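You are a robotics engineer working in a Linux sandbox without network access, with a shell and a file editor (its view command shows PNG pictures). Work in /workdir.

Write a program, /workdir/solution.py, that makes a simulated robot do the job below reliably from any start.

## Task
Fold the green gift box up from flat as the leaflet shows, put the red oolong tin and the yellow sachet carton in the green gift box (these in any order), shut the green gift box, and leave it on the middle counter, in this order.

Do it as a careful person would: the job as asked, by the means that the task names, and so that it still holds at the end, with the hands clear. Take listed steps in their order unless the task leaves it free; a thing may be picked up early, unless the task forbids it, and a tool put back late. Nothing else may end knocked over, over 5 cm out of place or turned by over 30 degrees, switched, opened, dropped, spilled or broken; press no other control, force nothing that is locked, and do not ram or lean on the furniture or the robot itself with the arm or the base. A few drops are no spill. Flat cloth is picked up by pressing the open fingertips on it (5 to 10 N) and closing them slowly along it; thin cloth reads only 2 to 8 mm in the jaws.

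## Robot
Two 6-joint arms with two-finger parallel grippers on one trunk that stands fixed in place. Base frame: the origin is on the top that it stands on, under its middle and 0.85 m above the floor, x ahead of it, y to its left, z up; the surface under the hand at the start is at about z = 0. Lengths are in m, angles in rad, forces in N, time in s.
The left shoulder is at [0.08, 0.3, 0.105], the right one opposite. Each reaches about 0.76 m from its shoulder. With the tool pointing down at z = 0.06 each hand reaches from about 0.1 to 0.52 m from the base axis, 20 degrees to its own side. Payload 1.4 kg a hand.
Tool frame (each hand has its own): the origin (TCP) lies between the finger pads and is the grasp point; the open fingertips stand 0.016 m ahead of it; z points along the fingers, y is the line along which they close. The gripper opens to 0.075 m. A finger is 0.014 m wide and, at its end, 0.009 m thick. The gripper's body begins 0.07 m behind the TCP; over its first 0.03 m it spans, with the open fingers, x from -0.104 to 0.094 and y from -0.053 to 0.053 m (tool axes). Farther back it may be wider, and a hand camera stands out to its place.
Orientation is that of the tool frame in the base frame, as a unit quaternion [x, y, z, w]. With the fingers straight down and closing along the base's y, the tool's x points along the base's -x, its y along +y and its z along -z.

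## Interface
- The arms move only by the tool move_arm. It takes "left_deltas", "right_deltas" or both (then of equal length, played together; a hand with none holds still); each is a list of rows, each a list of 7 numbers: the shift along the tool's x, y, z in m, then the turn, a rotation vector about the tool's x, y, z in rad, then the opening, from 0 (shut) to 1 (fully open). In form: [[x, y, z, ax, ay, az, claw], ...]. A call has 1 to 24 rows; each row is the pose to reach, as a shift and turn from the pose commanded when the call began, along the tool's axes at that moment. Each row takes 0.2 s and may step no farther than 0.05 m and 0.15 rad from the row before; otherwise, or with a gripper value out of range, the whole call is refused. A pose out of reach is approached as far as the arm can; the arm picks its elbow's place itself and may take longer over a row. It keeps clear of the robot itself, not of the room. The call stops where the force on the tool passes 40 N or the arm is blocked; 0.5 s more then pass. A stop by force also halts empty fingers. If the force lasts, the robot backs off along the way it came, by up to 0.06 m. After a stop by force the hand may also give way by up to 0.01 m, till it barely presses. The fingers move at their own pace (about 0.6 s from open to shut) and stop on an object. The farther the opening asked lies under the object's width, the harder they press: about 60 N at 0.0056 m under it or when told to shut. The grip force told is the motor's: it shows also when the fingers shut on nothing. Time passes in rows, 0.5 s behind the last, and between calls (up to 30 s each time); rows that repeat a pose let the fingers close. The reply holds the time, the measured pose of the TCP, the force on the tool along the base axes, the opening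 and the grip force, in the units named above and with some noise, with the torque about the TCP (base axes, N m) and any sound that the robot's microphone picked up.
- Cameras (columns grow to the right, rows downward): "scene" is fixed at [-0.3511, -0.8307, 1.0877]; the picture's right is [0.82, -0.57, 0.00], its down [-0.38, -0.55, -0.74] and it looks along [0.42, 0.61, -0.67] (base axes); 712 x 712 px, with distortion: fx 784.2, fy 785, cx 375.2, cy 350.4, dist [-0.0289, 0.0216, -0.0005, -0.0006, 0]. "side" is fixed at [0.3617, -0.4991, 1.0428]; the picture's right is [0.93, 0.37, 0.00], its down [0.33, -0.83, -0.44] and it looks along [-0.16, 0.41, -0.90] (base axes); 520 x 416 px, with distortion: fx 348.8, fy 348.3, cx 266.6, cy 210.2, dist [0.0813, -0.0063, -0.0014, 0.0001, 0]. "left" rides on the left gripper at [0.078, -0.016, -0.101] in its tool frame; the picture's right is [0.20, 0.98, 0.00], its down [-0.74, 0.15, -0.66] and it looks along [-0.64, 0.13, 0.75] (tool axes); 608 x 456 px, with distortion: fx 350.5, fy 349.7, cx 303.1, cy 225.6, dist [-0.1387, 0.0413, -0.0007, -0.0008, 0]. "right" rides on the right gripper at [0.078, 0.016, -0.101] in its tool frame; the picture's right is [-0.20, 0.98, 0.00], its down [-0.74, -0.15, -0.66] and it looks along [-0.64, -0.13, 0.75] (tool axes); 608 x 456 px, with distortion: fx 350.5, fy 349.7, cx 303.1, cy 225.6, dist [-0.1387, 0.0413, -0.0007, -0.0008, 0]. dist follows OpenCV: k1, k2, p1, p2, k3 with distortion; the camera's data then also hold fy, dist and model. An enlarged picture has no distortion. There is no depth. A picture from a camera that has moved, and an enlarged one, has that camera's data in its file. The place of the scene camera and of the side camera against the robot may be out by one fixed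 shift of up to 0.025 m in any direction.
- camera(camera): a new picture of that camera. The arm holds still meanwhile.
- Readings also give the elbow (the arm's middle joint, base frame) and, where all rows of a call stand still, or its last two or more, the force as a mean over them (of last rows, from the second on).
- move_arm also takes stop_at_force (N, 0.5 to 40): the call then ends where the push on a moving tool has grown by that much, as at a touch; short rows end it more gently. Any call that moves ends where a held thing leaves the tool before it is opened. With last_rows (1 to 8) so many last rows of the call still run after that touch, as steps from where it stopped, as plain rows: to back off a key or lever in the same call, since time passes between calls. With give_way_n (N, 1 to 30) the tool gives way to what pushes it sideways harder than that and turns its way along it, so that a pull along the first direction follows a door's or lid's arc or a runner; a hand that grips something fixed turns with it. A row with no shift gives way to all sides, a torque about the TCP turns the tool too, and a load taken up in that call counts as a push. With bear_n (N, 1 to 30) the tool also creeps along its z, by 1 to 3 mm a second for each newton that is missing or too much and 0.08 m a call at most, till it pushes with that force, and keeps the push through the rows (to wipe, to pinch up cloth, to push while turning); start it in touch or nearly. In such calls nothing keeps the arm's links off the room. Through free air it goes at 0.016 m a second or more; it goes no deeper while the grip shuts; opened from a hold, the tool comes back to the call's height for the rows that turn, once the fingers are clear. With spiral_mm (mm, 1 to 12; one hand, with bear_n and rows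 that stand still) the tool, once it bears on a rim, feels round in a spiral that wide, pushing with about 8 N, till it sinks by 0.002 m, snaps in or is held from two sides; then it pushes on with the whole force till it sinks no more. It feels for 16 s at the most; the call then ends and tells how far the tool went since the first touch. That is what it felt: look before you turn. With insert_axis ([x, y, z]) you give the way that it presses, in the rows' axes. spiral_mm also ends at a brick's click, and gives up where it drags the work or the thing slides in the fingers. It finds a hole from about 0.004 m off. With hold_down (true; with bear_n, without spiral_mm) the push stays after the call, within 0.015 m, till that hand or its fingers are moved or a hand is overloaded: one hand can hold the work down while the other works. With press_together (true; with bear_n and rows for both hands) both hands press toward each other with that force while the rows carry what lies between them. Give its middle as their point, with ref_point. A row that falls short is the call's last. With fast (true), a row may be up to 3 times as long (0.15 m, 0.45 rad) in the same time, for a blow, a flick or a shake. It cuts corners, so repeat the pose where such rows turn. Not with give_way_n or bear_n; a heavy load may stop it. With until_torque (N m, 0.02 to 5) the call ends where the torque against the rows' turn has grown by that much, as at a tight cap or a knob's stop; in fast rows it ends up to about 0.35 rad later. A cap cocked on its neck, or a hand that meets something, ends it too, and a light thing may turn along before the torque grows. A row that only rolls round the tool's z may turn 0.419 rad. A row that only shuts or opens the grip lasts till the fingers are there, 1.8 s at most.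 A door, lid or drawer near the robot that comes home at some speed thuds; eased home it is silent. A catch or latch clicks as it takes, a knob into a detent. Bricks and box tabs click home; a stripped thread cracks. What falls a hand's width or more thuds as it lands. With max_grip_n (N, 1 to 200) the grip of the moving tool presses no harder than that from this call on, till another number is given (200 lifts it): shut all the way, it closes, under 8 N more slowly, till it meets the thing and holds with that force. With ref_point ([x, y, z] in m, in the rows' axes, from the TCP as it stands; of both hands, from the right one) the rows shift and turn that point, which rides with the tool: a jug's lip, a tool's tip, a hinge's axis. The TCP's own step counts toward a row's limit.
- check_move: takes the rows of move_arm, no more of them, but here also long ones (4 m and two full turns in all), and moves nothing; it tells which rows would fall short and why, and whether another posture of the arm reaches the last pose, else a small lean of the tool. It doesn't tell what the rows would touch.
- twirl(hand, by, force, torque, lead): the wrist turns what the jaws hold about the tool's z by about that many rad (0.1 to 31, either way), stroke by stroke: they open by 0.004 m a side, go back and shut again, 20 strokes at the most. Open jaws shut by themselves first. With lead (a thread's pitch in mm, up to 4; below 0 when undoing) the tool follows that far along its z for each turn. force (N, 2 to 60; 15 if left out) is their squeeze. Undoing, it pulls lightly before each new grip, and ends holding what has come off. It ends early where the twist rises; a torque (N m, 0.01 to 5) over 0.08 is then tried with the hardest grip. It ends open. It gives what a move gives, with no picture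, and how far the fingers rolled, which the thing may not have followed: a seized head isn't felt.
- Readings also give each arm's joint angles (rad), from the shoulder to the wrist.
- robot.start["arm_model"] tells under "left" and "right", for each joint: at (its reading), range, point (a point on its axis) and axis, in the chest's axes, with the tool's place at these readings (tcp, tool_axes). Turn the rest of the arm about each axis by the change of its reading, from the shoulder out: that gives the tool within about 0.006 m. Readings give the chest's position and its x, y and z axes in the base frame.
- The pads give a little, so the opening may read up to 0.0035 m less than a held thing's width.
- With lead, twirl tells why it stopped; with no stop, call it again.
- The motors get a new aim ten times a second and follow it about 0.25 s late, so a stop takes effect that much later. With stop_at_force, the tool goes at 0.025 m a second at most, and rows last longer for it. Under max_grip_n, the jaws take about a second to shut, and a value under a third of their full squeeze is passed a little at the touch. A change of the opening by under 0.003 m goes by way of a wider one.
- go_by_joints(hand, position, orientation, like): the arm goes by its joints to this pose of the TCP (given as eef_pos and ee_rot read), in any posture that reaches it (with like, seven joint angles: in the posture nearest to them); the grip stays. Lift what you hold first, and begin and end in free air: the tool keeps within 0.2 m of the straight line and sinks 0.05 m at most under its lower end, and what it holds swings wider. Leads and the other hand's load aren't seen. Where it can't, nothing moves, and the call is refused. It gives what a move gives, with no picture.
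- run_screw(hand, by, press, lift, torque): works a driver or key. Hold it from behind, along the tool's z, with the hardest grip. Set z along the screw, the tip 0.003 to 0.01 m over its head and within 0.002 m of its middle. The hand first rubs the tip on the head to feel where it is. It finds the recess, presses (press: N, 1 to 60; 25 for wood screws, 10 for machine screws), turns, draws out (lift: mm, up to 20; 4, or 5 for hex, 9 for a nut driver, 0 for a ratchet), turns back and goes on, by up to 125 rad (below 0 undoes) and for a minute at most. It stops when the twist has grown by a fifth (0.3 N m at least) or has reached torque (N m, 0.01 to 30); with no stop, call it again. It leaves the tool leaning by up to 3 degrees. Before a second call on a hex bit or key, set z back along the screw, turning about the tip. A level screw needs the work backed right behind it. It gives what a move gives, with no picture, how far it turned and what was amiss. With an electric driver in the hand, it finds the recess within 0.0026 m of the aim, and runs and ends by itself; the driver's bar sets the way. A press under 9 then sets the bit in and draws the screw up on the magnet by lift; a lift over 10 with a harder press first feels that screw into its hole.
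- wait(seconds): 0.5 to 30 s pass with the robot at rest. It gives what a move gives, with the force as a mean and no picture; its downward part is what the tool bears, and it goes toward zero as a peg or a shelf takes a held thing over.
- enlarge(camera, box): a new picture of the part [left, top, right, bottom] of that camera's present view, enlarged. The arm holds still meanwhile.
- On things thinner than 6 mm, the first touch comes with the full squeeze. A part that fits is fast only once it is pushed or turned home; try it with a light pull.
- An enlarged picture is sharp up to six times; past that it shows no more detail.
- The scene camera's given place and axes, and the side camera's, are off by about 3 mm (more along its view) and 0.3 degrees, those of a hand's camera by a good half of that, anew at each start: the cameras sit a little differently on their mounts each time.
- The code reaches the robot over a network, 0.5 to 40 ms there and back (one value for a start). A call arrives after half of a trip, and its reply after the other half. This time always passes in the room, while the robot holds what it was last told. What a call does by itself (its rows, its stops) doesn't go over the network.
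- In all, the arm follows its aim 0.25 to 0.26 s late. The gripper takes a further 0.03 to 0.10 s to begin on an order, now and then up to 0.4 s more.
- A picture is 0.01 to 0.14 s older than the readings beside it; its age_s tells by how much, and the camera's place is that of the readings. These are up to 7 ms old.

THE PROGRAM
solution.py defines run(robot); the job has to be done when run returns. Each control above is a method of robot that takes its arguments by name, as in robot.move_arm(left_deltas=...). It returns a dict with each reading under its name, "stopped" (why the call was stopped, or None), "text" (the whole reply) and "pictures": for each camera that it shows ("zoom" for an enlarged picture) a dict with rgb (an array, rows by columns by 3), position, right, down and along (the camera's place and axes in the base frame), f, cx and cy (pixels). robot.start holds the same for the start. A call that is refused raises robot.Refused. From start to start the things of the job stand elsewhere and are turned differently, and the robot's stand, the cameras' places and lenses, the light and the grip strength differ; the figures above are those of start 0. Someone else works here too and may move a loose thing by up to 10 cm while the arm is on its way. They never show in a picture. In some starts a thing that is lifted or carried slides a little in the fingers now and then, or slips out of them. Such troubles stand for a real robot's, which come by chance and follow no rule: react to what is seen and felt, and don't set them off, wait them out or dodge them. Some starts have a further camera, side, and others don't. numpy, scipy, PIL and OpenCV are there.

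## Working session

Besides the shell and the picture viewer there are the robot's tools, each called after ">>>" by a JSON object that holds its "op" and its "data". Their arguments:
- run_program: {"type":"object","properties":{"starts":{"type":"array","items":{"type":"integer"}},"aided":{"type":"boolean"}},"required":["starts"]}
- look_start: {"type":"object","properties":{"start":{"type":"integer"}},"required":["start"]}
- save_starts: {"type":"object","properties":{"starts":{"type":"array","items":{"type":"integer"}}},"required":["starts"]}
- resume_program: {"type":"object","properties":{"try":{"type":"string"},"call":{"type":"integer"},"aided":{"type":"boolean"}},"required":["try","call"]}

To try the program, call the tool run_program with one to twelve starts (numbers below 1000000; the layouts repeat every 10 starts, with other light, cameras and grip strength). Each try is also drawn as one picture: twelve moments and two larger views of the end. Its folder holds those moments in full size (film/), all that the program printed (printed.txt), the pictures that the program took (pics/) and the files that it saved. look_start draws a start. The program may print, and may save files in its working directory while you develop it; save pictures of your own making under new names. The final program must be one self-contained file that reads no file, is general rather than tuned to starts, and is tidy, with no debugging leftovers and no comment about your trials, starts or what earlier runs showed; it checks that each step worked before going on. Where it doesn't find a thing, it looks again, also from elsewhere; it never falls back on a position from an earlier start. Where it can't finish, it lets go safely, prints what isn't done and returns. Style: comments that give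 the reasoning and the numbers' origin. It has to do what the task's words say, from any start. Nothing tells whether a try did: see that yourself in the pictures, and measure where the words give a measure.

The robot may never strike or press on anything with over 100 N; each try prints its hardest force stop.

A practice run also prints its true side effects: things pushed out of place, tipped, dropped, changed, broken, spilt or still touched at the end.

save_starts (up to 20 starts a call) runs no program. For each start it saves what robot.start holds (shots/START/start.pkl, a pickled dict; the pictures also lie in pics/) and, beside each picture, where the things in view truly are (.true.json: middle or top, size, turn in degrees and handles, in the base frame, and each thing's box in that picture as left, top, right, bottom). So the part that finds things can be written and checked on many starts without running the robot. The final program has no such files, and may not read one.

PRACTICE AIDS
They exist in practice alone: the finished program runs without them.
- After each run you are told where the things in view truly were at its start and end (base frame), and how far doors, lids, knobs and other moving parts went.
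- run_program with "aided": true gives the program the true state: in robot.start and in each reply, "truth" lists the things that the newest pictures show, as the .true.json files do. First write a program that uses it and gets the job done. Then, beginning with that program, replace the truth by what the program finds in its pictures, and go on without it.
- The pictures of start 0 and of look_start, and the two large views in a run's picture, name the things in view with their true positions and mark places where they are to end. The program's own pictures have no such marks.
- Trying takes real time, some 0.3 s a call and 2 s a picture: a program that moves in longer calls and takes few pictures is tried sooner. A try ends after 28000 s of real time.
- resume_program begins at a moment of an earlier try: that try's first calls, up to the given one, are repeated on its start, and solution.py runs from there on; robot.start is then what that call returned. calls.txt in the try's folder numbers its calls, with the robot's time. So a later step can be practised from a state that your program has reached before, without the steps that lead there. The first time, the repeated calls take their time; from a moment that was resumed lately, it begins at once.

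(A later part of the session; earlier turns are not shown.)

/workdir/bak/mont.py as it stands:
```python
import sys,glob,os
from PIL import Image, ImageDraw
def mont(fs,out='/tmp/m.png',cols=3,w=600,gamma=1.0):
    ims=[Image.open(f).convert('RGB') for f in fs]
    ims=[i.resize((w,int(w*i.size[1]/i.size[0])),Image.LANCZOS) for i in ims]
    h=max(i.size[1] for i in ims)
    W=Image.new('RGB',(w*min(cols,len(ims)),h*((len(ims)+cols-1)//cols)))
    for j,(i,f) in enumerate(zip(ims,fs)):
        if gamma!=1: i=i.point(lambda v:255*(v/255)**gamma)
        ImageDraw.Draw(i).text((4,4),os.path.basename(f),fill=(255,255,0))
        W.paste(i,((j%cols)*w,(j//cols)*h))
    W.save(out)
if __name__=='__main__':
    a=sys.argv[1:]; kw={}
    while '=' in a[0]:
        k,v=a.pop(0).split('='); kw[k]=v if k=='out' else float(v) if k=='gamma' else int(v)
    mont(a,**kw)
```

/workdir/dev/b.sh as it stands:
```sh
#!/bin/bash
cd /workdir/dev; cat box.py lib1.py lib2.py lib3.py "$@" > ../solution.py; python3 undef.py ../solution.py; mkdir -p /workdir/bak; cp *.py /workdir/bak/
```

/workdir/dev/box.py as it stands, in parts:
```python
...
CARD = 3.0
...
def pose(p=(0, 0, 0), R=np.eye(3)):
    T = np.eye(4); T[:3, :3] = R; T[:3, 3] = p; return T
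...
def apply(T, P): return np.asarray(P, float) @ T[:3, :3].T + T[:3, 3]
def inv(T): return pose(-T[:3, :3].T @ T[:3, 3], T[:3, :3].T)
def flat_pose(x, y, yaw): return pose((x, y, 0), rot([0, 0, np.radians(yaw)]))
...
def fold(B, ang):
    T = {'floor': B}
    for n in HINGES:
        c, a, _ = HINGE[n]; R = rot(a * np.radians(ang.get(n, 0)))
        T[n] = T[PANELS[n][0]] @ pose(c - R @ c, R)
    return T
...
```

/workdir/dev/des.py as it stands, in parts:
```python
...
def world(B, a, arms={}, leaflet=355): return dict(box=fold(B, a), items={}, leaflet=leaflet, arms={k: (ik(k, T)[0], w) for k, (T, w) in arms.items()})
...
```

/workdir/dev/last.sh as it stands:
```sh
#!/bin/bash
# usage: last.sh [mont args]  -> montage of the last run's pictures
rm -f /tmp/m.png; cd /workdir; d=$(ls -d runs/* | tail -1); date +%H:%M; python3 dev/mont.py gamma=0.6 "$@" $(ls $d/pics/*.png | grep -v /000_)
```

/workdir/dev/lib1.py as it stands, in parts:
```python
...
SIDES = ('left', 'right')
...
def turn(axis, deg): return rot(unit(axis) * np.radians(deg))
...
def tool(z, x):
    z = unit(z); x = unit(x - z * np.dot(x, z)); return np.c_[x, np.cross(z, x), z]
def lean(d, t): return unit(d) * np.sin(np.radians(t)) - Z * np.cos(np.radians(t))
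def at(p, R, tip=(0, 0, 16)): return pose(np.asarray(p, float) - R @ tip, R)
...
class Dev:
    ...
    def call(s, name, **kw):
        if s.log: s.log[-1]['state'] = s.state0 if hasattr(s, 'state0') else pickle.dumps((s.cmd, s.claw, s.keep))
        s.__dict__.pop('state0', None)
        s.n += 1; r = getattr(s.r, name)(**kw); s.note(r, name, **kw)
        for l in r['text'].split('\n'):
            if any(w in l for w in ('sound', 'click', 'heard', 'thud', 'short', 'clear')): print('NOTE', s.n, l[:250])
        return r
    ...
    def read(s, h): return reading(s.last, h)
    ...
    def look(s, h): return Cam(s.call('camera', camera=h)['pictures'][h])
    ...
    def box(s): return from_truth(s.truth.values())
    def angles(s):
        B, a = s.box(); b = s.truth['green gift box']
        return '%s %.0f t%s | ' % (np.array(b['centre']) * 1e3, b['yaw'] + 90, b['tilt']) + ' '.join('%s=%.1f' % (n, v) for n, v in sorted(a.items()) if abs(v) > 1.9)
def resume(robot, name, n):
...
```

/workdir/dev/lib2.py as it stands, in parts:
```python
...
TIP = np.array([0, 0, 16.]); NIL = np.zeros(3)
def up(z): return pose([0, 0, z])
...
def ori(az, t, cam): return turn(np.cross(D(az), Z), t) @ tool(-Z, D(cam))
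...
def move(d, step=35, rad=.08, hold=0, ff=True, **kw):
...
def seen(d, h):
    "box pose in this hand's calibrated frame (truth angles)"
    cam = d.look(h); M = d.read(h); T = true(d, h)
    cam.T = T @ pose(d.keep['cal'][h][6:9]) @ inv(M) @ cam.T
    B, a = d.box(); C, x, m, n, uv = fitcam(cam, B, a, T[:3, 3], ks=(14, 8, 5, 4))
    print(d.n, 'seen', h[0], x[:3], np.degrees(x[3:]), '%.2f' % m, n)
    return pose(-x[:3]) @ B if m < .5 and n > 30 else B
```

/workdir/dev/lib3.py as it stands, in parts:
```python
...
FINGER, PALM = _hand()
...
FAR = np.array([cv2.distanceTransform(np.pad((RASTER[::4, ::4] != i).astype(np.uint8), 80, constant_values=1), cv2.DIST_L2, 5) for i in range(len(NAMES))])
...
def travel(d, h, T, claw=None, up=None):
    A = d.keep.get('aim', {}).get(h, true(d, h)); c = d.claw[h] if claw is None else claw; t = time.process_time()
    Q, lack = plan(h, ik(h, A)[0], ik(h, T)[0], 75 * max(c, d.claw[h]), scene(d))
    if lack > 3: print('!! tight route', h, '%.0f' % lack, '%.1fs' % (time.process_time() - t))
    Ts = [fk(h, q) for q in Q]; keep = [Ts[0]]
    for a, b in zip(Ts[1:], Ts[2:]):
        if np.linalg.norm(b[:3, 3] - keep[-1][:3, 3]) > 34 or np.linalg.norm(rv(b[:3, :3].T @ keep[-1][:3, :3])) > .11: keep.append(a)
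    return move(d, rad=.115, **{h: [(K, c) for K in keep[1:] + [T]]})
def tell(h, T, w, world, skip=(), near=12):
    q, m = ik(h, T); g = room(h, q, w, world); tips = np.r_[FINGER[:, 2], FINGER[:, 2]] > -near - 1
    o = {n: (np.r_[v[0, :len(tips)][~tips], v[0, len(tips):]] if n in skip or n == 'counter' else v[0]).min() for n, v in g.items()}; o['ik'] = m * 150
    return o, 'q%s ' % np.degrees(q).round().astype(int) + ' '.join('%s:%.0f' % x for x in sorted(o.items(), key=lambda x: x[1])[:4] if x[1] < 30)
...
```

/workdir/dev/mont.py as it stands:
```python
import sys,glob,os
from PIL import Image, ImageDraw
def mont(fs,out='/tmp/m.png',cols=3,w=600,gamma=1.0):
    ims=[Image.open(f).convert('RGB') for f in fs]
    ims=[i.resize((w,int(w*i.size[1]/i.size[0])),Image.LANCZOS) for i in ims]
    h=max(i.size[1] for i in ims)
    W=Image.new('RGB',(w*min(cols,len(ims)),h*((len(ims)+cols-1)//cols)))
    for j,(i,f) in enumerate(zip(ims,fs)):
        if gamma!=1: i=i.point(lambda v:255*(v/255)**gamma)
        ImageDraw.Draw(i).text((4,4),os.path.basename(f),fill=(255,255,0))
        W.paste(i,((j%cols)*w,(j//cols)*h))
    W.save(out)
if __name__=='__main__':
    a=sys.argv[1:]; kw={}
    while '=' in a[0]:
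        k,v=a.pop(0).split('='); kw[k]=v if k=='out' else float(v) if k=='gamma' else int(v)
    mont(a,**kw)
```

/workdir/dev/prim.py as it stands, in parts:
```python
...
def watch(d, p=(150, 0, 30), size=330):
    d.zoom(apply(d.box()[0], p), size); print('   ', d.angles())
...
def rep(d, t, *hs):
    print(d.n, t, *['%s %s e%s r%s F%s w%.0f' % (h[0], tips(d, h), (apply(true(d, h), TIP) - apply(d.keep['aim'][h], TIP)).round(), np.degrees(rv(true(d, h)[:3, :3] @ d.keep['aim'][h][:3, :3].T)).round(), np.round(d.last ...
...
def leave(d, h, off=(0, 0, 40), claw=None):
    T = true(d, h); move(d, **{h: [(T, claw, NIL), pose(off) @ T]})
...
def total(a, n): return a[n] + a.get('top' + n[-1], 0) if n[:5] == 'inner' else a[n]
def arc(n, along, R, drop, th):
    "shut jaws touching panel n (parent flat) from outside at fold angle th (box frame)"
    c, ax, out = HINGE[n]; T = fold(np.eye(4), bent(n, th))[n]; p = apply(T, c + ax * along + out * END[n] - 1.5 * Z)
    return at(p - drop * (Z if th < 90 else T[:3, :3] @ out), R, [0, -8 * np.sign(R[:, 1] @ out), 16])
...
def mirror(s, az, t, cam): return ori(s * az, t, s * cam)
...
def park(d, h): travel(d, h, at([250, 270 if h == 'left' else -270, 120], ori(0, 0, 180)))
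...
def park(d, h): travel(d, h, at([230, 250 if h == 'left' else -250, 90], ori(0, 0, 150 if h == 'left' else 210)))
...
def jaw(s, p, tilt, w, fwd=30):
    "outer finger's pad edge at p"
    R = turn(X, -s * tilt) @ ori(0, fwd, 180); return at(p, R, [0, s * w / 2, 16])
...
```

>>> {"op": "resume_program", "data": {"try": "049_start9", "call": 165, "aided": true}}

```text
start 9: the program ran to its end; ended at 400 s after 52 calls; force stops 0; side effects: gift box left inner is still touched; picture: runs/054_start9/film.png
truly, at the start (base frame, m): green gift box middle [0.133, 0.069, 0.002], turned -102.0 degrees; red oolong tin middle [0.289, 0.321, 0.009], turned 114.0 degrees; green gift box inside top [0.137, 0.068, 0.003], turned -102.0 degrees; yellow sachet carton middle [0.372, -0.156, 0.009], turned 23.0 degrees; middle counter top [0.23, 0.02, 0.0], turned -90.0 degrees; gift box leaflet middle [0.504, 0.117, 0.133], turned -90.0 degrees; green gift box left lid wing middle [0.311, 0.128, 0.002], turned to 0.0 degrees (shut 90.0, open 0.0); green gift box left back ear middle [0.233, 0.153, 0.002], turned to 0.0 degrees (shut 90.0, open 0.0); green gift box left inner wall middle [0.17, 0.246, 0.002], turned to -0.0 degrees (shut 90.0, open 0.0); green gift box left wall top middle [0.163, 0.213, 0.002], turned to -0.0 degrees (shut 90.0, open 0.0); green gift box left outer wall middle [0.156, 0.18, 0.002], turned to -0.0 degrees (shut 90.0, open 0.0); green gift box right lid wing middle [0.273, -0.057, 0.002], turned to 0.0 degrees (shut 90.0, open 0.0); green gift box tuck flap middle [0.367, 0.02, 0.002], turned to -0.0 degrees (shut 90.0, open 0.0); green gift box lid middle [0.292, 0.035, 0.002], turned to -0.0 degrees (shut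 90.0, open 0.0); green gift box back wall middle [0.213, 0.052, 0.002], turned to -0.0 degrees (shut 90.0, open 0.0); green gift box right back ear middle [0.191, -0.048, 0.002], turned to 0.0 degrees (shut 90.0, open 0.0)
truly, at the end (base frame, m): green gift box middle [0.239, -0.049, 0.002], turned -91.0 degrees; red oolong tin middle [0.299, 0.338, 0.009], turned 126.0 degrees; green gift box inside top [0.243, -0.049, 0.003], turned -91.0 degrees; yellow sachet carton middle [0.372, -0.156, 0.009], turned 23.0 degrees; middle counter top [0.23, 0.02, 0.0], turned -90.0 degrees; green gift box left inner wall middle [0.24, 0.04, 0.065], turned to 85.0 degrees (shut 90.0, open 0.0); green gift box left wall top middle [0.24, 0.068, 0.056], turned to 26.3 degrees (shut 90.0, open 0.0); green gift box left front ear middle [0.203, 0.036, 0.035], turned to 78.5 degrees (shut 90.0, open 0.0); green gift box left outer wall middle [0.24, 0.051, 0.027], turned to 57.3 degrees (shut 90.0, open 0.0); green gift box left back ear middle [0.279, 0.035, 0.036], turned to 80.1 degrees (shut 90.0, open 0.0); green gift box left lid wing middle [0.325, 0.045, 0.107], turned to 0.2 degrees (shut 90.0, open 0.0); green gift box right inner wall middle [0.237, -0.229, 0.002], turned to 0.9 degrees (shut 90.0, open 0.0); green gift box front wall middle [0.18, -0.048, 0.031], turned to 76.5 degrees (shut 90.0, open 0.0); green gift box right wall top middle [0.237, -0.196, 0.002], turned to 1.1 degrees (shut 90.0, open 0.0); green gift box back wall middle [0.3, -0.049, 0.031], turned to 72.5 degrees (shut 90.0, open 0.0); green gift box lid middle [0.324, -0.049, 0.108], turned to -0.2 degrees (shut 90.0, open 0.0)
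truly, parts that move: green gift box left lid wing turns from 90 (shut) to 0 (open) degrees: 0 at the start, 0 to 0.2 on the way, 0.2 at the end; green gift box left back ear turns from 90 (shut) to 0 (open) degrees: 0 at the start, -1.4 to 138.1 on the way, 80.1 at the end; green gift box left inner wall turns from 90 (shut) to 0 (open) degrees: -0 at the start, -0 to 128 on the way, 85 at the end; green gift box left wall top turns from 90 (shut) to 0 (open) degrees: -0 at the start, -0 to 53.1 on the way, 26.3 at the end; green gift box left outer wall turns from 90 (shut) to 0 (open) degrees: -0 at the start, -0.1 to 93.1 on the way, 57.3 at the end; green gift box right lid wing turns from 90 (shut) to 0 (open) degrees: 0 at the start, -5.4 to 0 on the way, -5.3 at the end; green gift box tuck flap turns from 90 (shut) to 0 (open) degrees: -0 at the start, -0 to 49.8 on the way, 49.7 at the end; green gift box lid turns from 90 (shut) to 0 (open) degrees: -0 at the start, -0.4 to -0 on the way, -0.2 at the end
0 [241. -38.   2.] 0 t0 | back=72.3 bearL=89.1 fearL=89.2 fearR=-10.7 front=77.0 innerL=123.7 outerL=89.1 topL=9.5 tuck=49.7 wingR=-5.3
195 rest l [ -4.2 141.3  96.1] e[0. 2. 0.] r[0. 0. 0.] F[-0. -2. -3.] w0 [240. -38.   2.] -1 t0 | back=72.3 bearL=89.1 fearL=75.9 fearR=-10.7 front=77.0 innerL=72.1 outerL=38.8 tuck=49.7 wingR=-5.3
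198 in l [ -4.1 107.2  45.8] e[-1. -2.  2.] r[-0. -0. -1.] F[1. 2. 4.] w54 [240. -38.   2.] -1 t0 | back=72.3 bearL=80.3 fearL=76.9 fearR=-10.7 front=76.6 innerL=109.5 outerL=53.0 topL=5.5 tuck=49.7 wingR=-5.3
200 up l [-3.5 69.1 59.8] e[-0. -0.  0.] r[ 0. -0. -0.] F[-1.  5. -0.] w38 [240. -38.   2.] -1 t0 | back=72.1 bearL=99.4 fearL=102.1 fearR=-10.7 front=76.0 innerL=87.2 outerL=93.1 topL=3.0 tuck=49.7 wingR=-5.3
202 w36 l [-1.8 69.5 44.8] e[1. 2. 0.] r[ 1. -1. -0.] F[-1.  4. -1.] w36 [240. -38.   2.] -1 t0 | back=72.1 bearL=89.9 fearL=89.9 fearR=-10.7 front=76.0 innerL=118.4 outerL=90.3 topL=6.9 tuck=49.7 wingR=-5.3
206 roll g1 l [-2.2 72.  35.2] e[ 1. -6.  3.] r[-1. -0.  0.] F[-1.  2.  2.] w31 [241. -46.   2.] 0 t0 | back=72.1 bearL=89.9 fearL=90.0 fearR=-10.7 front=76.0 innerL=128.0 outerL=90.4 topL=15.2 tuck=49.7 wingR=-5.3
STOP 207 stopped in row 5 (left hand): the held thing left the tool; the commanded pose is now the measured one
208 roll g8 l [-0.1 76.3 33.5] e[0. 0. 0.] r[0. 0. 0.] F[-0.  0.  2.] w22 [241. -46.   2.] 0 t0 | back=72.2 bearL=89.6 fearL=89.6 fearR=-10.7 front=76.0 innerL=121.5 outerL=90.1 topL=35.7 tuck=49.7 wingR=-5.3
210 roll g23 l [-0.6 81.5 28.5] e[ 2. -6.  8.] r[-2. -1. -0.] F[-9.  3. 27.] w14 [240. -47.   2.] -1 t0 | back=72.4 bearL=89.8 fearL=89.9 fearR=-10.7 front=76.2 innerL=122.7 outerL=90.4 topL=46.0 tuck=49.7 wingR=-5.3
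212 roll g30 l [-1.  83.7 25.7] e[ 3. -6.  9.] r[-2. -1. -0.] F[-9.  1. 32.] w10 [241. -47.   2.] -1 t0 | back=72.6 bearL=89.9 fearL=89.9 fearR=-10.7 front=76.4 innerL=122.9 outerL=90.4 topL=53.1 tuck=49.7 wingR=-5.3
213 loose l [ 0.4 75.1 22.5] e[  7. -10.   6.] r[-2. -1. -0.] F[-3.  3.  7.] w23 [242. -43.   2.] -2 t0 | back=72.9 bearL=89.5 fearL=89.5 fearR=-10.7 front=76.5 innerL=120.6 outerL=90.0 topL=39.7 tuck=49.7 wingR=-5.3
216 away l [-2.5 95.4 74.6] e[-0.  4. -2.] r[ 1.  1. -0.] F[ 0. -1. -2.] w45 [239. -49.   2.] -1 t0 | back=72.5 bearL=80.1 fearL=78.5 fearR=-10.7 front=76.5 innerL=85.0 outerL=57.3 topL=26.3 tuck=49.7 wingR=-5.3
    [239. -49.   2.] -1 t0 | back=72.5 bearL=80.1 fearL=78.5 fearR=-10.7 front=76.5 innerL=85.0 outerL=57.3 topL=26.3 tuck=49.7 wingR=-5.3
```

```bash
cd /workdir; cut -c1-215 runs/054_start9/printed.txt | sed 's/fearR=-10.. //; s/tuck=49.. wingR=-5..//' | head -14
```

```text
167 seen l [ 0.8  0.3 -3.8] [ 0.6 -0.6  0.6] 0.14 100
168 pre l [-23.  217.5   8.3] e[ 3.  1. -0.] r[ 0. -1. -0.] F[2. 5. 1.] w0 [241. -38.   2.] 0 t0 | back=72.4 bearL=73.5 fearL=76.2 front=79.5 innerL=15.3 
171 45 l [-23.4 199.5  37.7] e[ 2. -2.  2.] r[-1. -1. -1.] F[-2.  8.  1.] w0 [241. -38.   2.] 0 t0 | back=72.4 bearL=73.5 fearL=75.9 front=79.5 innerL=37.0 topL=11.2 
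173 72 l [-22.6 163.2  52.4] e[  3. -15.   1.] r[-4. -1. -0.] F[ 3. -1.  3.] w0 [241. -38.   2.] 0 t0 | back=72.4 bearL=80.0 fearL=75.9 front=79.5 innerL=74.3 outerL=2.0 topL=11.5 
176 rest l [-26.6 217.7  60.8] e[-1.  1.  1.] r[0. 0. 1.] F[-1. -1. -3.] w0 [241. -38.   2.] 0 t0 | back=72.4 bearL=80.0 fearL=75.9 front=79.5 innerL=40.1 
q[ -9   0 137  39  38 -11] innerL:1 body:17 counter:29 [ -3.  188.6  13.4]
178 under l [ -1.7 193.6  12.5] e[ 1. -0. -2.] r[ 0. -0. -1.] F[0. 1. 2.] w0 [241. -38.   2.] 0 t0 | back=72.4 bearL=80.0 fearL=75.9 front=79.5 innerL=40.1 
180 sweep30 l [ -4.1 149.1  70. ] e[-1. -1.  2.] r[-0. -0. -1.] F[ 2.  1. -4.] w0 [241. -38.   2.] 0 t0 | back=72.4 bearL=80.0 fearL=75.9 front=79.5 innerL=60.3 outerL=26.5 topL=6.9 
182 sweep60 l [ -4.2 107.   87.5] e[-1. -2.  1.] r[-1. -0. -1.] F[-2.  4. -1.] w0 [241. -38.   2.] 0 t0 | back=72.4 bearL=80.0 fearL=77.9 front=78.2 innerL=65.5 outerL=53.2 topL=8.0 
184 sweep90 l [-4.5 65.5 86. ] e[-2. -2.  3.] r[-1. -0. -1.] F[-2.  5. -1.] w0 [241. -38.   2.] 0 t0 | back=72.3 bearL=85.3 fearL=86.2 front=77.1 innerL=68.2 outerL=79.1 topL=8.6 
186 top30 l [-3.8 52.2 80.7] e[-1. -4.  3.] r[-1.  0. -1.] F[-3.  5. -1.] w0 [241. -38.   2.] 0 t0 | back=72.3 bearL=89.0 fearL=89.1 front=77.1 innerL=68.6 outerL=88.8 topL=9.3 
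188 top50 l [-4.1 48.7 68.5] e[-1.  2. -0.] r[ 0. -0. -0.] F[-0.  4.  4.] w0 [241. -38.   2.] 0 t0 | back=72.3 bearL=90.5 fearL=90.6 front=77.1 innerL=90.0 outerL=90.5 topL=12.6 
190 top70 l [-3.  42.7 53.6] e[ 0.  2. -1.] r[ 0. -1.  0.] F[-1.  2.  4.] w0 [241. -38.   2.] 0 t0 | back=72.3 bearL=89.9 fearL=89.9 front=77.0 innerL=112.3 outerL=90.3 topL=10.9 
192 top85 l [-3.6 38.9 40. ] e[-1.  1.  0.] r[ 0. -0. -0.] F[1. 2. 4.] w0 [241. -38.   2.] 0 t0 | back=72.3 bearL=89.1 fearL=89.2 front=77.0 innerL=123.7 outerL=89.1 topL=9.5 
```

```bash
cd /workdir/dev
cat >> prim.py <<'E'
def against(ang, n, p, R, w=0, side=-1, anchor=TIP):
    "fingertip at blank point p of panel n, backed off along the normal till the fingers just touch that face (box frame)"
    T = fold(np.eye(4), ang)[n]; H = at(apply(T, [*p, 0 if side < 0 else CARD]), R, anchor); F = FINGER[:, :3] + [0, w / 2, 0]; r = np.r_[FINGER[:, 3], FINGER[:, 3]]
    L = apply(inv(T) @ H, np.r_[F, F * [1, -1, 1]]); e = FAR[NAMES.index(n)][np.clip(L[:, 1] + 310, 0, 619).astype(int), np.clip(L[:, 0] + 200, 0, 559).astype(int)]
    depth = (L[:, 2] if side < 0 else CARD - L[:, 2]) + np.sqrt(np.maximum(r * r - e * e, 0))
    return pose(side * T[:3, 2] * np.max(depth[e < r], initial=0)) @ H
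def over(s, th, ps, r, tilt, fwd, u, w=42):
    k = 'LR'[s < 0]; A = {'outer' + k: th, 'top' + k: 10, 'inner' + k: ps}; R = turn(X, -s * tilt) @ ori(0, fwd, 180)
    return against(A, 'inner' + k, (u, s * (151 + r)), R, w, anchor=[0, -s * (w / 2 + 4), 16]), fold(np.eye(4), A)['inner' + k][:3, 2]
OVER = [(0, 55, 44, 0, 12, -20), (10, 60, 43, 2, 16, -17), (25, 62, 41, 5, 22, -13), (45, 62, 38, 10, 28, -8), (65, 62, 35, 16, 30, -3), (88, 62, 33, 22, 30, 0), (90, 80, 32, 25, 32, 2)]
def side(d, s, free):
    k = 'LR'[s < 0]; h = SIDES[s < 0]; n = 'inner' + k; B, a = d.box(); w = 42; O = s * B[:3, 1]; t0 = total(a, n)
    def R(th): return turn(Y, -np.interp(th, [30, 65], [0, 12])) @ tool(lean(-s * Y, -3), -X)
    drop = np.clip(apply(arc(n, -25 * s, R(t0), 0, t0), TIP)[2] - 2, 0, 13)
    def P(th, o=0, z=0): return up(z) @ B @ pose([0, s * o, 0]) @ arc(n, -25 * s, R(th), drop, th) @ pose([0, s * w / 2, 0])
    travel(d, h, P(t0, 8, 18 + drop), w / 75); B = seen(d, h)
    move(d, step=3, **{h: [P(t0, 5), P(t0), (P(t0), None, -5 * O)]}); rep(d, 'pre', h)
    move(d, step=5, **{h: [(P(t), None, -np.interp(t, [25, 50], [5, 1.5]) * O) for t in np.linspace(t0, 55, 6)[1:]]}); d.look(h); rep(d, 'p2', h)
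    def V(x): T, m = over(s, *x); return B @ T, None, 1.2 * B[:3, :3] @ m
    for xs in (OVER[:3], OVER[3:5], OVER[5:]):
        move(d, step=7, **{h: [V(x) for x in xs]}); d.look(h); rep(d, 'over', h)
    def W(tilt, w, depth, u, fwd, F=0):
        return B @ jaw(s, [u, s * 84.8, 62.5 - depth], tilt, w, fwd), w / 75, -F * Z
    move(d, step=6, hold=1, **{h: [W(22, 36, 20, 8, 36)]}); rep(d, 'w36', h)
    free()
    for x in ((10, 30, 28, 18, 42), (0, 24, 34, 26, 46), (0, 24, 40, 28, 46), (0, 24, 45, 28, 46), (0, 24, 50, 28, 46)):
        move(d, step=5, hold=2, **{h: [W(*x)]}); rep(d, 'down g%.0f' % d.last[h + '_finger_force'], h)
        if d.last[h + '_wrist_force'][2] > 22: break
    d.look(h); z = x[2]
    for w, dz in ((18, 2), (13, 4), (9, 6), (5, 6)):
        move(d, step=3, hold=3, **{h: [W(0, w, z + dz, 28, 46)]}); d.look(h); rep(d, 'shut g%.0f' % d.last[h + '_finger_force'], h)
    G = W(0, 9, z, 28, 46)[0]
    move(d, hold=4, **{h: [(G, .3)]}); rep(d, 'loose', h)
    move(d, hold=1, **{h: [(pose([-15, 0, 65]) @ G, .4)]}); d.call('wait', seconds=3); d.look(h); rep(d, 'away', h); watch(d, (0, 0, 50), 380)
E
sed -i "s/ + ' '.join('%s=%.1f' % (n, v) for n, v in sorted(a.items()) if abs(v) > 1.9)/ + s.changed(a)/" lib1.py
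python3 - <<'E'
s=open('lib1.py').read()
s=s.replace("    def angles(s):","""    def changed(s, a):
        old = s.__dict__.setdefault('shown', {}); new = {n: v for n, v in sorted(a.items()) if abs(v - old.get(n, 0)) > 1.4}; old.update(new)
        return ' '.join('%s=%.0f' % x for x in new.items())
    def angles(s):""")
open('lib1.py','w').write(s)
E
cat > e27.py <<'E'
FROM = ('049_start9', 165)
def job(d):
    side(d, 1, lambda: (leave(d, 'right', (0, -10, 15)), park(d, 'right')))
E
./b.sh prim.py e27.py; cat > t.py <<'E'
from des import *
B=flat_pose(241,-38,0)
for x in OVER:
    T=B@over(1,*x)[0]; W=world(B,dict(back=74,front=79,bearL=76,fearL=76,outerL=x[0],topL=10,innerL=x[1]),{'right':(B@at([-3,-50,3],mirror(1,80,36,280)),0)},400)
    print(x,apply(inv(B)@T,[0,-25,16]),apply(inv(B)@T,[0,21,16]),tell('left',T,42,W,('innerL',))[1])
for tilt,w,depth,u,fwd in ((22,36,20,8,36),(10, 30, 28, 18, 42), (0, 24, 34, 26, 46),(0, 24, 50, 28, 46)):
    T=B@jaw(1,[u,84.8,62.5-depth],tilt,w,fwd); W=world(B,dict(back=74,front=79,bearL=90,fearL=90,outerL=90,topL=50,innerL=120),{'right':(B@at([-3,-50,3],mirror(1,80,36,280)),0)} if tilt>20 else {},400)
    print(depth,{k:round(v) for k,v in tell('left',T,w,W)[0].items() if v<25})
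E
python3 t.py
```

```text
built
(0, 55, 44, 0, 12, -20) [-20.  180.9  37.2] [-20.  226.9  37.2] q[-39 -14 132  52  -7 -38] innerL:9
(10, 60, 43, 2, 16, -17) [-17.  165.6  55.2] [-17.  211.5  53.6] q[-42 -17 130  53  -9 -41] innerL:11
(25, 62, 41, 5, 22, -13) [-13.  145.   72.5] [-13.  190.8  68.5] q[-47 -19 130  51 -13 -46] innerL:11
(45, 62, 38, 10, 28, -8) [ -8.  117.7  86.4] [ -8.  163.   78.4] q[-52 -21 130  46 -16 -51] innerL:14
(65, 62, 35, 16, 30, -3) [-3.  88.5 90.6] [ -3.  132.7  77.9] q[-55 -20 131  39 -16 -55] innerL:22 topL:25 outerL:29
(88, 62, 33, 22, 30, 0) [-0.  55.  84.6] [ 0.  97.7 67.4] q[-56 -17 133  30 -14 -58] topL:11 outerL:11 fearL:17 bearL:21
(90, 80, 32, 25, 32, 2) [ 2.  50.1 74. ] [ 2.  91.8 54.5] q[-57 -18 138  22 -14 -59] outerL:6 fearL:8 topL:10 bearL:12
20 {'fearL': 9, 'bearL': 6, 'outerL': -1, 'topL': 9, 'innerL': 8}
28 {'fearL': 10, 'bearL': 2, 'outerL': -1, 'topL': 6, 'innerL': 10}
34 {'floor': 21, 'fearL': 8, 'bearL': 2, 'outerL': -1, 'topL': 0, 'innerL': 4}
50 {'floor': 5, 'front': 17, 'back': 21, 'fearL': 3, 'bearL': 2, 'outerL': -1, 'topL': 0, 'innerL': 1, 'counter': 15}
```

>>> {"op": "resume_program", "data": {"try": "049_start9", "call": 165, "aided": true}}

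```text
start 9: the program ran to its end; ended at 366 s after 33 calls; force stops 0; side effects: none; picture: runs/055_start9/film.png
truly, at the start (base frame, m): green gift box middle [0.133, 0.069, 0.002], turned -102.0 degrees; red oolong tin middle [0.289, 0.321, 0.009], turned 114.0 degrees; green gift box inside top [0.137, 0.068, 0.003], turned -102.0 degrees; yellow sachet carton middle [0.372, -0.156, 0.009], turned 23.0 degrees; middle counter top [0.23, 0.02, 0.0], turned -90.0 degrees; gift box leaflet middle [0.504, 0.117, 0.133], turned -90.0 degrees; green gift box left lid wing middle [0.311, 0.128, 0.002], turned to 0.0 degrees (shut 90.0, open 0.0); green gift box left back ear middle [0.233, 0.153, 0.002], turned to 0.0 degrees (shut 90.0, open 0.0); green gift box left inner wall middle [0.17, 0.246, 0.002], turned to -0.0 degrees (shut 90.0, open 0.0); green gift box left wall top middle [0.163, 0.213, 0.002], turned to -0.0 degrees (shut 90.0, open 0.0); green gift box left outer wall middle [0.156, 0.18, 0.002], turned to -0.0 degrees (shut 90.0, open 0.0); green gift box right lid wing middle [0.273, -0.057, 0.002], turned to 0.0 degrees (shut 90.0, open 0.0); green gift box tuck flap middle [0.367, 0.02, 0.002], turned to -0.0 degrees (shut 90.0, open 0.0); green gift box lid middle [0.292, 0.035, 0.002], turned to -0.0 degrees (shut 90.0, open 0.0); green gift box back wall middle [0.213, 0.052, 0.002], turned to -0.0 degrees (shut 90.0, open 0.0); green gift box right back ear middle [0.191, -0.048, 0.002], turned to 0.0 degrees (shut 90.0, open 0.0)
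truly, at the end (base frame, m): green gift box middle [0.239, -0.043, 0.002], turned -84.0 degrees; red oolong tin middle [0.299, 0.338, 0.009], turned 126.0 degrees; green gift box inside top [0.242, -0.043, 0.004], turned -84.0 degrees; yellow sachet carton middle [0.372, -0.156, 0.009], turned 23.0 degrees; middle counter top [0.23, 0.02, 0.0], turned -90.0 degrees; green gift box left back ear middle [0.27, 0.044, 0.036], turned to 80.1 degrees (shut 90.0, open 0.0); green gift box left front ear middle [0.193, 0.038, 0.035], turned to 75.9 degrees (shut 90.0, open 0.0); green gift box left inner wall middle [0.225, 0.097, 0.038], turned to 92.7 degrees (shut 90.0, open 0.0); green gift box left lid wing middle [0.317, 0.06, 0.106], turned to 0.2 degrees (shut 90.0, open 0.0); green gift box left outer wall middle [0.227, 0.07, 0.005], turned to 6.7 degrees (shut 90.0, open 0.0); green gift box left wall top middle [0.224, 0.103, 0.009], turned to 8.9 degrees (shut 90.0, open 0.0); green gift box back wall middle [0.3, -0.037, 0.031], turned to 70.9 degrees (shut 90.0, open 0.0); green gift box right inner wall middle [0.256, -0.223, 0.002], turned to 0.7 degrees (shut 90.0, open 0.0); green gift box lid middle [0.326, -0.034, 0.107], turned to -0.3 degrees (shut 90.0, open 0.0); green gift box front wall middle [0.18, -0.049, 0.032], turned to 75.6 degrees (shut 90.0, open 0.0); green gift box right wall top middle [0.253, -0.19, 0.002], turned to 0.9 degrees (shut 90.0, open 0.0)
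truly, parts that move: green gift box left lid wing turns from 90 (shut) to 0 (open) degrees: 0 at the start, 0 to 0.2 on the way, 0.2 at the end; green gift box left back ear turns from 90 (shut) to 0 (open) degrees: 0 at the start, 0 to 85 on the way, 80.1 at the end; green gift box left inner wall turns from 90 (shut) to 0 (open) degrees: -0 at the start, -0 to 154.7 on the way, 92.7 at the end; green gift box left wall top turns from 90 (shut) to 0 (open) degrees: -0 at the start, -1.1 to 25.2 on the way, 8.9 at the end; green gift box left outer wall turns from 90 (shut) to 0 (open) degrees: -0 at the start, -0 to 17 on the way, 6.7 at the end; green gift box right lid wing turns from 90 (shut) to 0 (open) degrees: 0 at the start, -5.3 to 0 on the way, -5.3 at the end; green gift box tuck flap turns from 90 (shut) to 0 (open) degrees: -0 at the start, -0 to -0 on the way, -0 at the end; green gift box lid turns from 90 (shut) to 0 (open) degrees: -0 at the start, -0.3 to -0 on the way, -0.3 at the end
167 seen l [-2.4 -1.   4.6] [1.7 1.9 1.8] 0.26 78
168 pre l [-19.3 245.4   1.2] e[ 3.  7. -0.] r[ 2. -1. -0.] F[2. 4. 2.] w41 [241. -38.   2.] 0 t0 | back=72 bearL=80 fearL=76 fearR=-11 front=80 innerL=10 tuck=50 wingR=-5
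170 p2 l [-19.6 223.   37. ] e[3. 7. 1.] r[ 2. -1. -1.] F[ 2.  4. -0.] w41 [241. -38.   2.] 0 t0 | innerL=35 topL=10
172 over l [-15.6 172.8  66.4] e[-5.  1.  1.] r[ 0.  1. -1.] F[ 0.  3. -3.] w41 [241. -38.   2.] 0 t0 | innerL=73 outerL=14 topL=12
174 over l [ -5.6 114.5  75.7] e[-5.  0. -3.] r[ 1.  1. -1.] F[1. 2. 3.] w42 [241. -38.   2.] 0 t0 | innerL=86 outerL=17 topL=8
176 over l [ 1.  82.5 53.6] e[-3.  8. -5.] r[ 2.  0. -0.] F[ 4. -2.  1.] w42 [241. -38.   2.] 0 t0 | innerL=133
177 w36 l [ 8.8 72.  41.4] e[-2.  2. -3.] r[ 0. -0. -0.] F[1. 3. 3.] w36 [241. -38.   2.] 0 t0 | bearL=82 innerL=149 outerL=11
180 down g0 l [12.6 76.9 34. ] e[-1. -2.  2.] r[-0. -0. -0.] F[-0.  4.  0.] w30 [245. -44.   2.] -2 t1 | innerL=152 outerL=4 outerR=-2 topL=6
181 down g0 l [19.5 80.1 28.3] e[-1. -1.  4.] r[-0. -0. -1.] F[-0.  3.  2.] w24 [246. -44.   3.] -2 t1 | bearL=80 front=83 innerL=154 outerL=2
182 down g0 l [28.6 79.5 21.3] e[ 6. -2.  3.] r[-0. -1.  0.] F[-2. -0.  6.] w24 [246. -44.   3.] -2 t1 | bearL=82 fearL=80 front=92 topL=12
183 down g0 l [30.4 78.8 19.7] e[ 8. -3.  7.] r[-1. -2.  1.] F[0. 3. 7.] w24 [246. -44.   3.] -2 t1 | topL=15
184 down g0 l [32.6 78.2 19.1] e[10. -4. 11.] r[-1. -3.  1.] F[-2.  1. 11.] w24 [246. -44.   3.] -2 t1 | 
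187 shut g0 l [35.1 81.7 17.2] e[13. -4. 11.] r[-1. -4.  1.] F[-1.  1.  9.] w18 [246. -45.   2.] -2 t1 | topL=17
189 shut g0 l [36.9 84.7 16. ] e[14. -5. 12.] r[-2. -4.  1.] F[-1. -1. 10.] w13 [246. -46.   2.] -2 t0 | topL=19
191 shut g0 l [37.5 86.1 15.8] e[15. -7. 14.] r[-2. -4.  1.] F[-2. -1. 12.] w9 [246. -47.   2.] -2 t0 | 
STOP 192 stopped in row 4 (left hand): the held thing left the tool; the commanded pose is now the measured one
193 shut g3 l [37.6 85.4 15.8] e[0. 0. 0.] r[0. 0. 0.] F[-1. -1.  4.] w5 [250. -49.   3.] 1 t1 | bearL=85 fearL=82 topL=20
194 loose l [37.  76.  10.3] e[ 3. -5.  2.] r[-1. -1.  0.] F[2. 3. 2.] w23 [243. -39.   3.] 4 t1 | bearL=82 fearL=80 front=86 topL=25
197 away l [22.9 85.8 69.3] e[-4.  0. -4.] r[ 1.  1. -0.] F[ 1. -1. -3.] w30 [239. -43.   2.] 6 t1 | back=71 bearL=80 fearL=76 front=76 innerL=93 outerL=7 topL=9
    [239. -43.   2.] 6 t1 |
```

```bash
cd /workdir; bash dev/last.sh cols=4 w=400
```

```text
13:30
```

View /tmp/m.png

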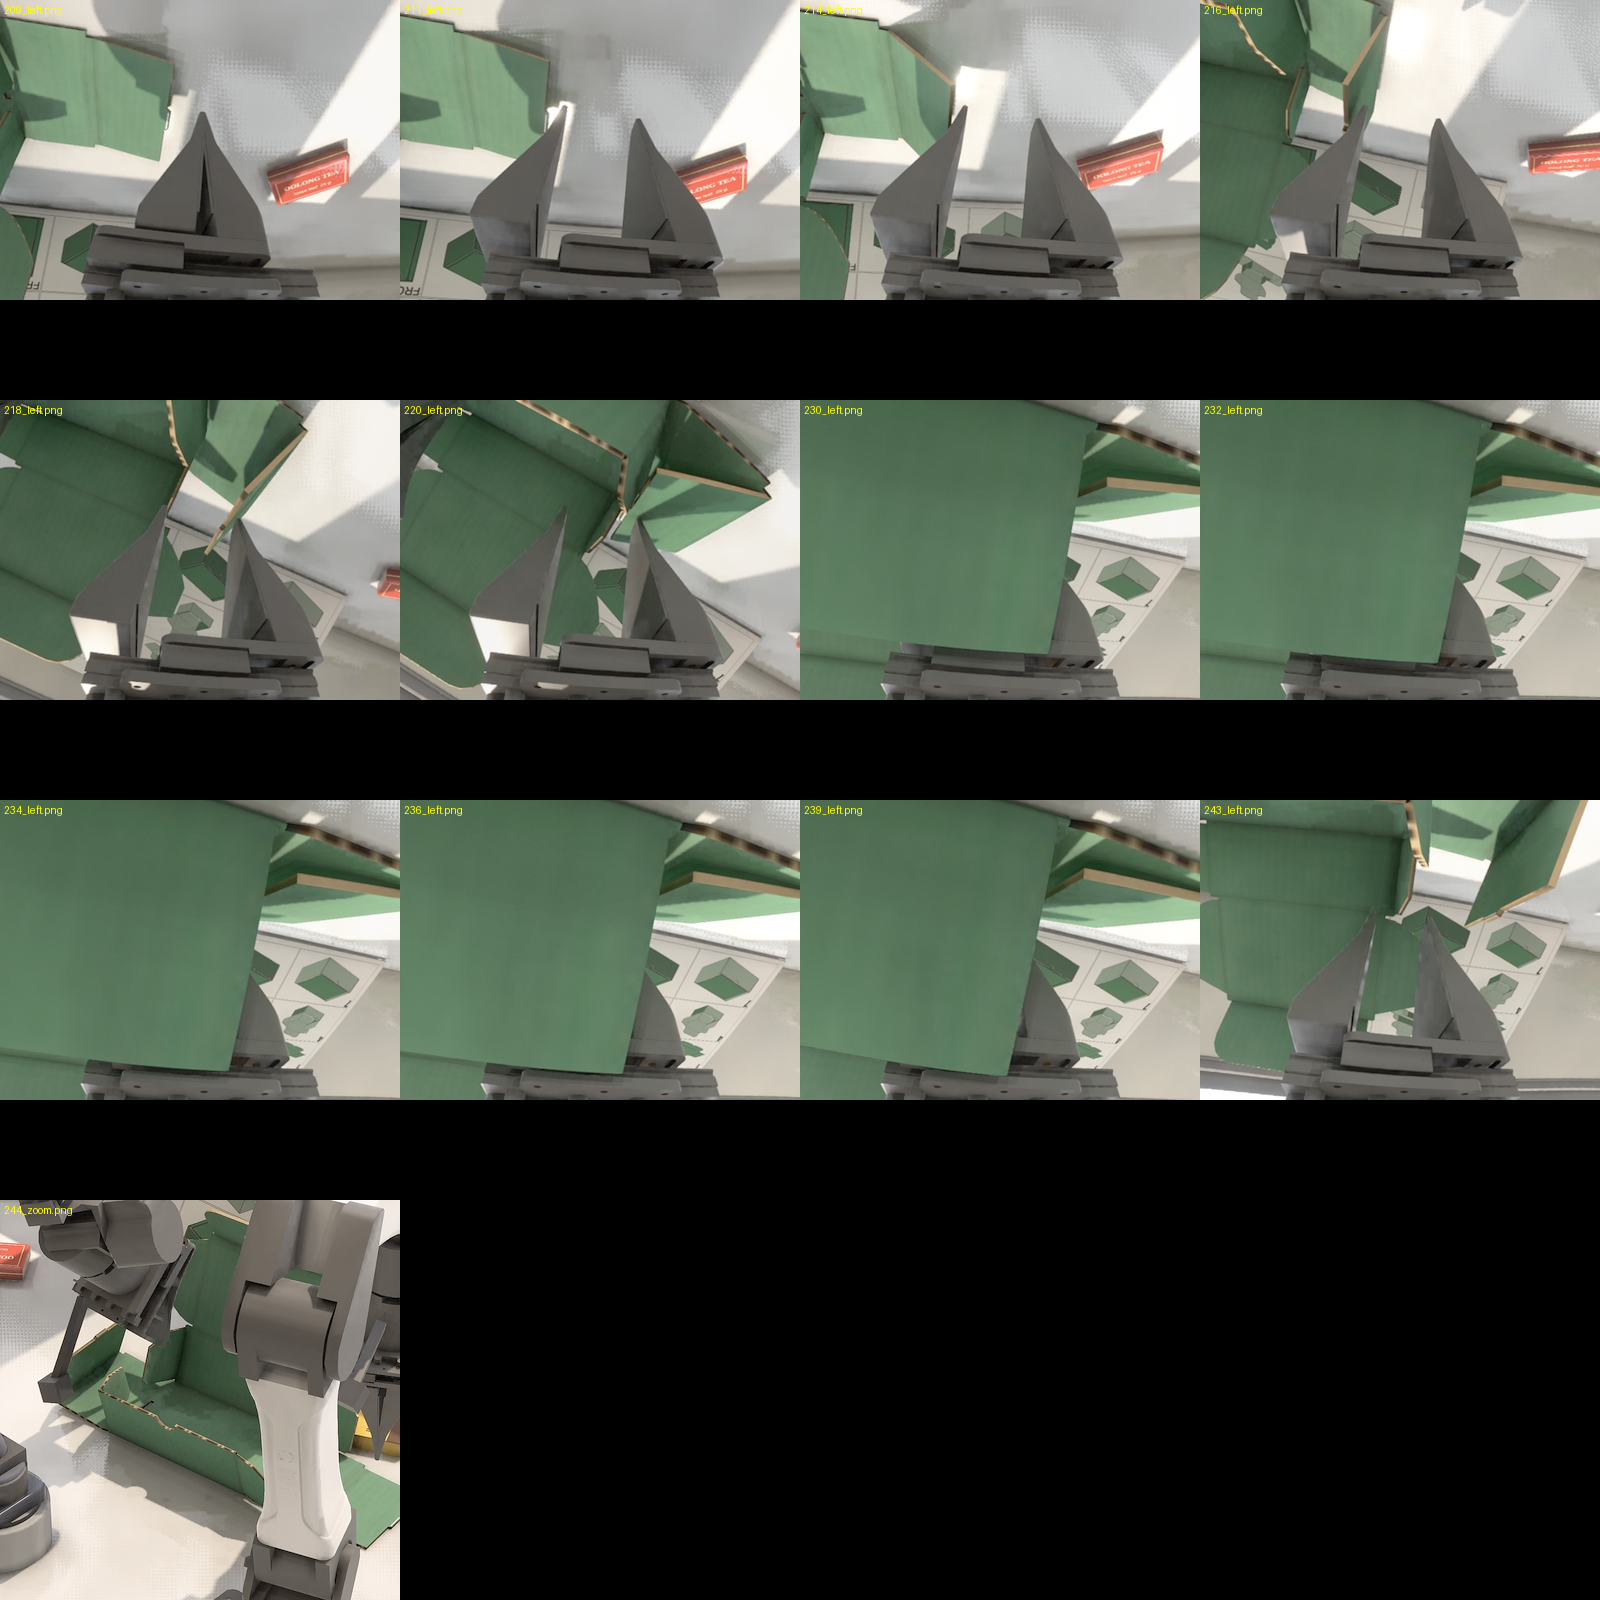

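```bash
cd /workdir/dev; python3 - <<'E'
s=open('prim.py').read()
i=s.index('OVER = ['); j=s.index('\n',i)
s=s[:i]+"OVER = [(0, 62, 36, 3, 12, -20), (0, 68, 28, 6, 14, -20), (10, 68, 28, 7, 17, -17), (25, 68, 28, 9, 22, -13), (45, 68, 28, 12, 28, -8), (65, 68, 28, 16, 30, -3), (88, 68, 29, 22, 30, 0), (90, 82, 30, 25, 32, 2)]"+s[j:]
s=s.replace("for xs in (OVER[:3], OVER[3:5], OVER[5:]):","for xs in (OVER[:2], OVER[2:4], OVER[4:6], OVER[6:]):")
s=s.replace("travel(d, h, P(t0, 8, 18 + drop), w / 75); B = seen(d, h)","travel(d, h, P(t0, 8, 18 + drop), w / 75)")
s=s.replace("[W(22, 36, 20, 8, 36)]","[W(22, 36, 20, 8, 33)]").replace("((10, 30, 28, 18, 42), (0, 24, 34, 26, 46), (0, 24, 40, 28, 46), (0, 24, 45, 28, 46), (0, 24, 50, 28, 46))","((10, 30, 28, 18, 36), (0, 24, 34, 26, 38), (0, 24, 40, 28, 38), (0, 24, 45, 28, 38), (0, 24, 50, 28, 38), (0, 24, 54, 28, 38))").replace("28, 46)","28, 38)")
open('prim.py','w').write(s)
E
./b.sh prim.py e27.py
```

```text
built
```

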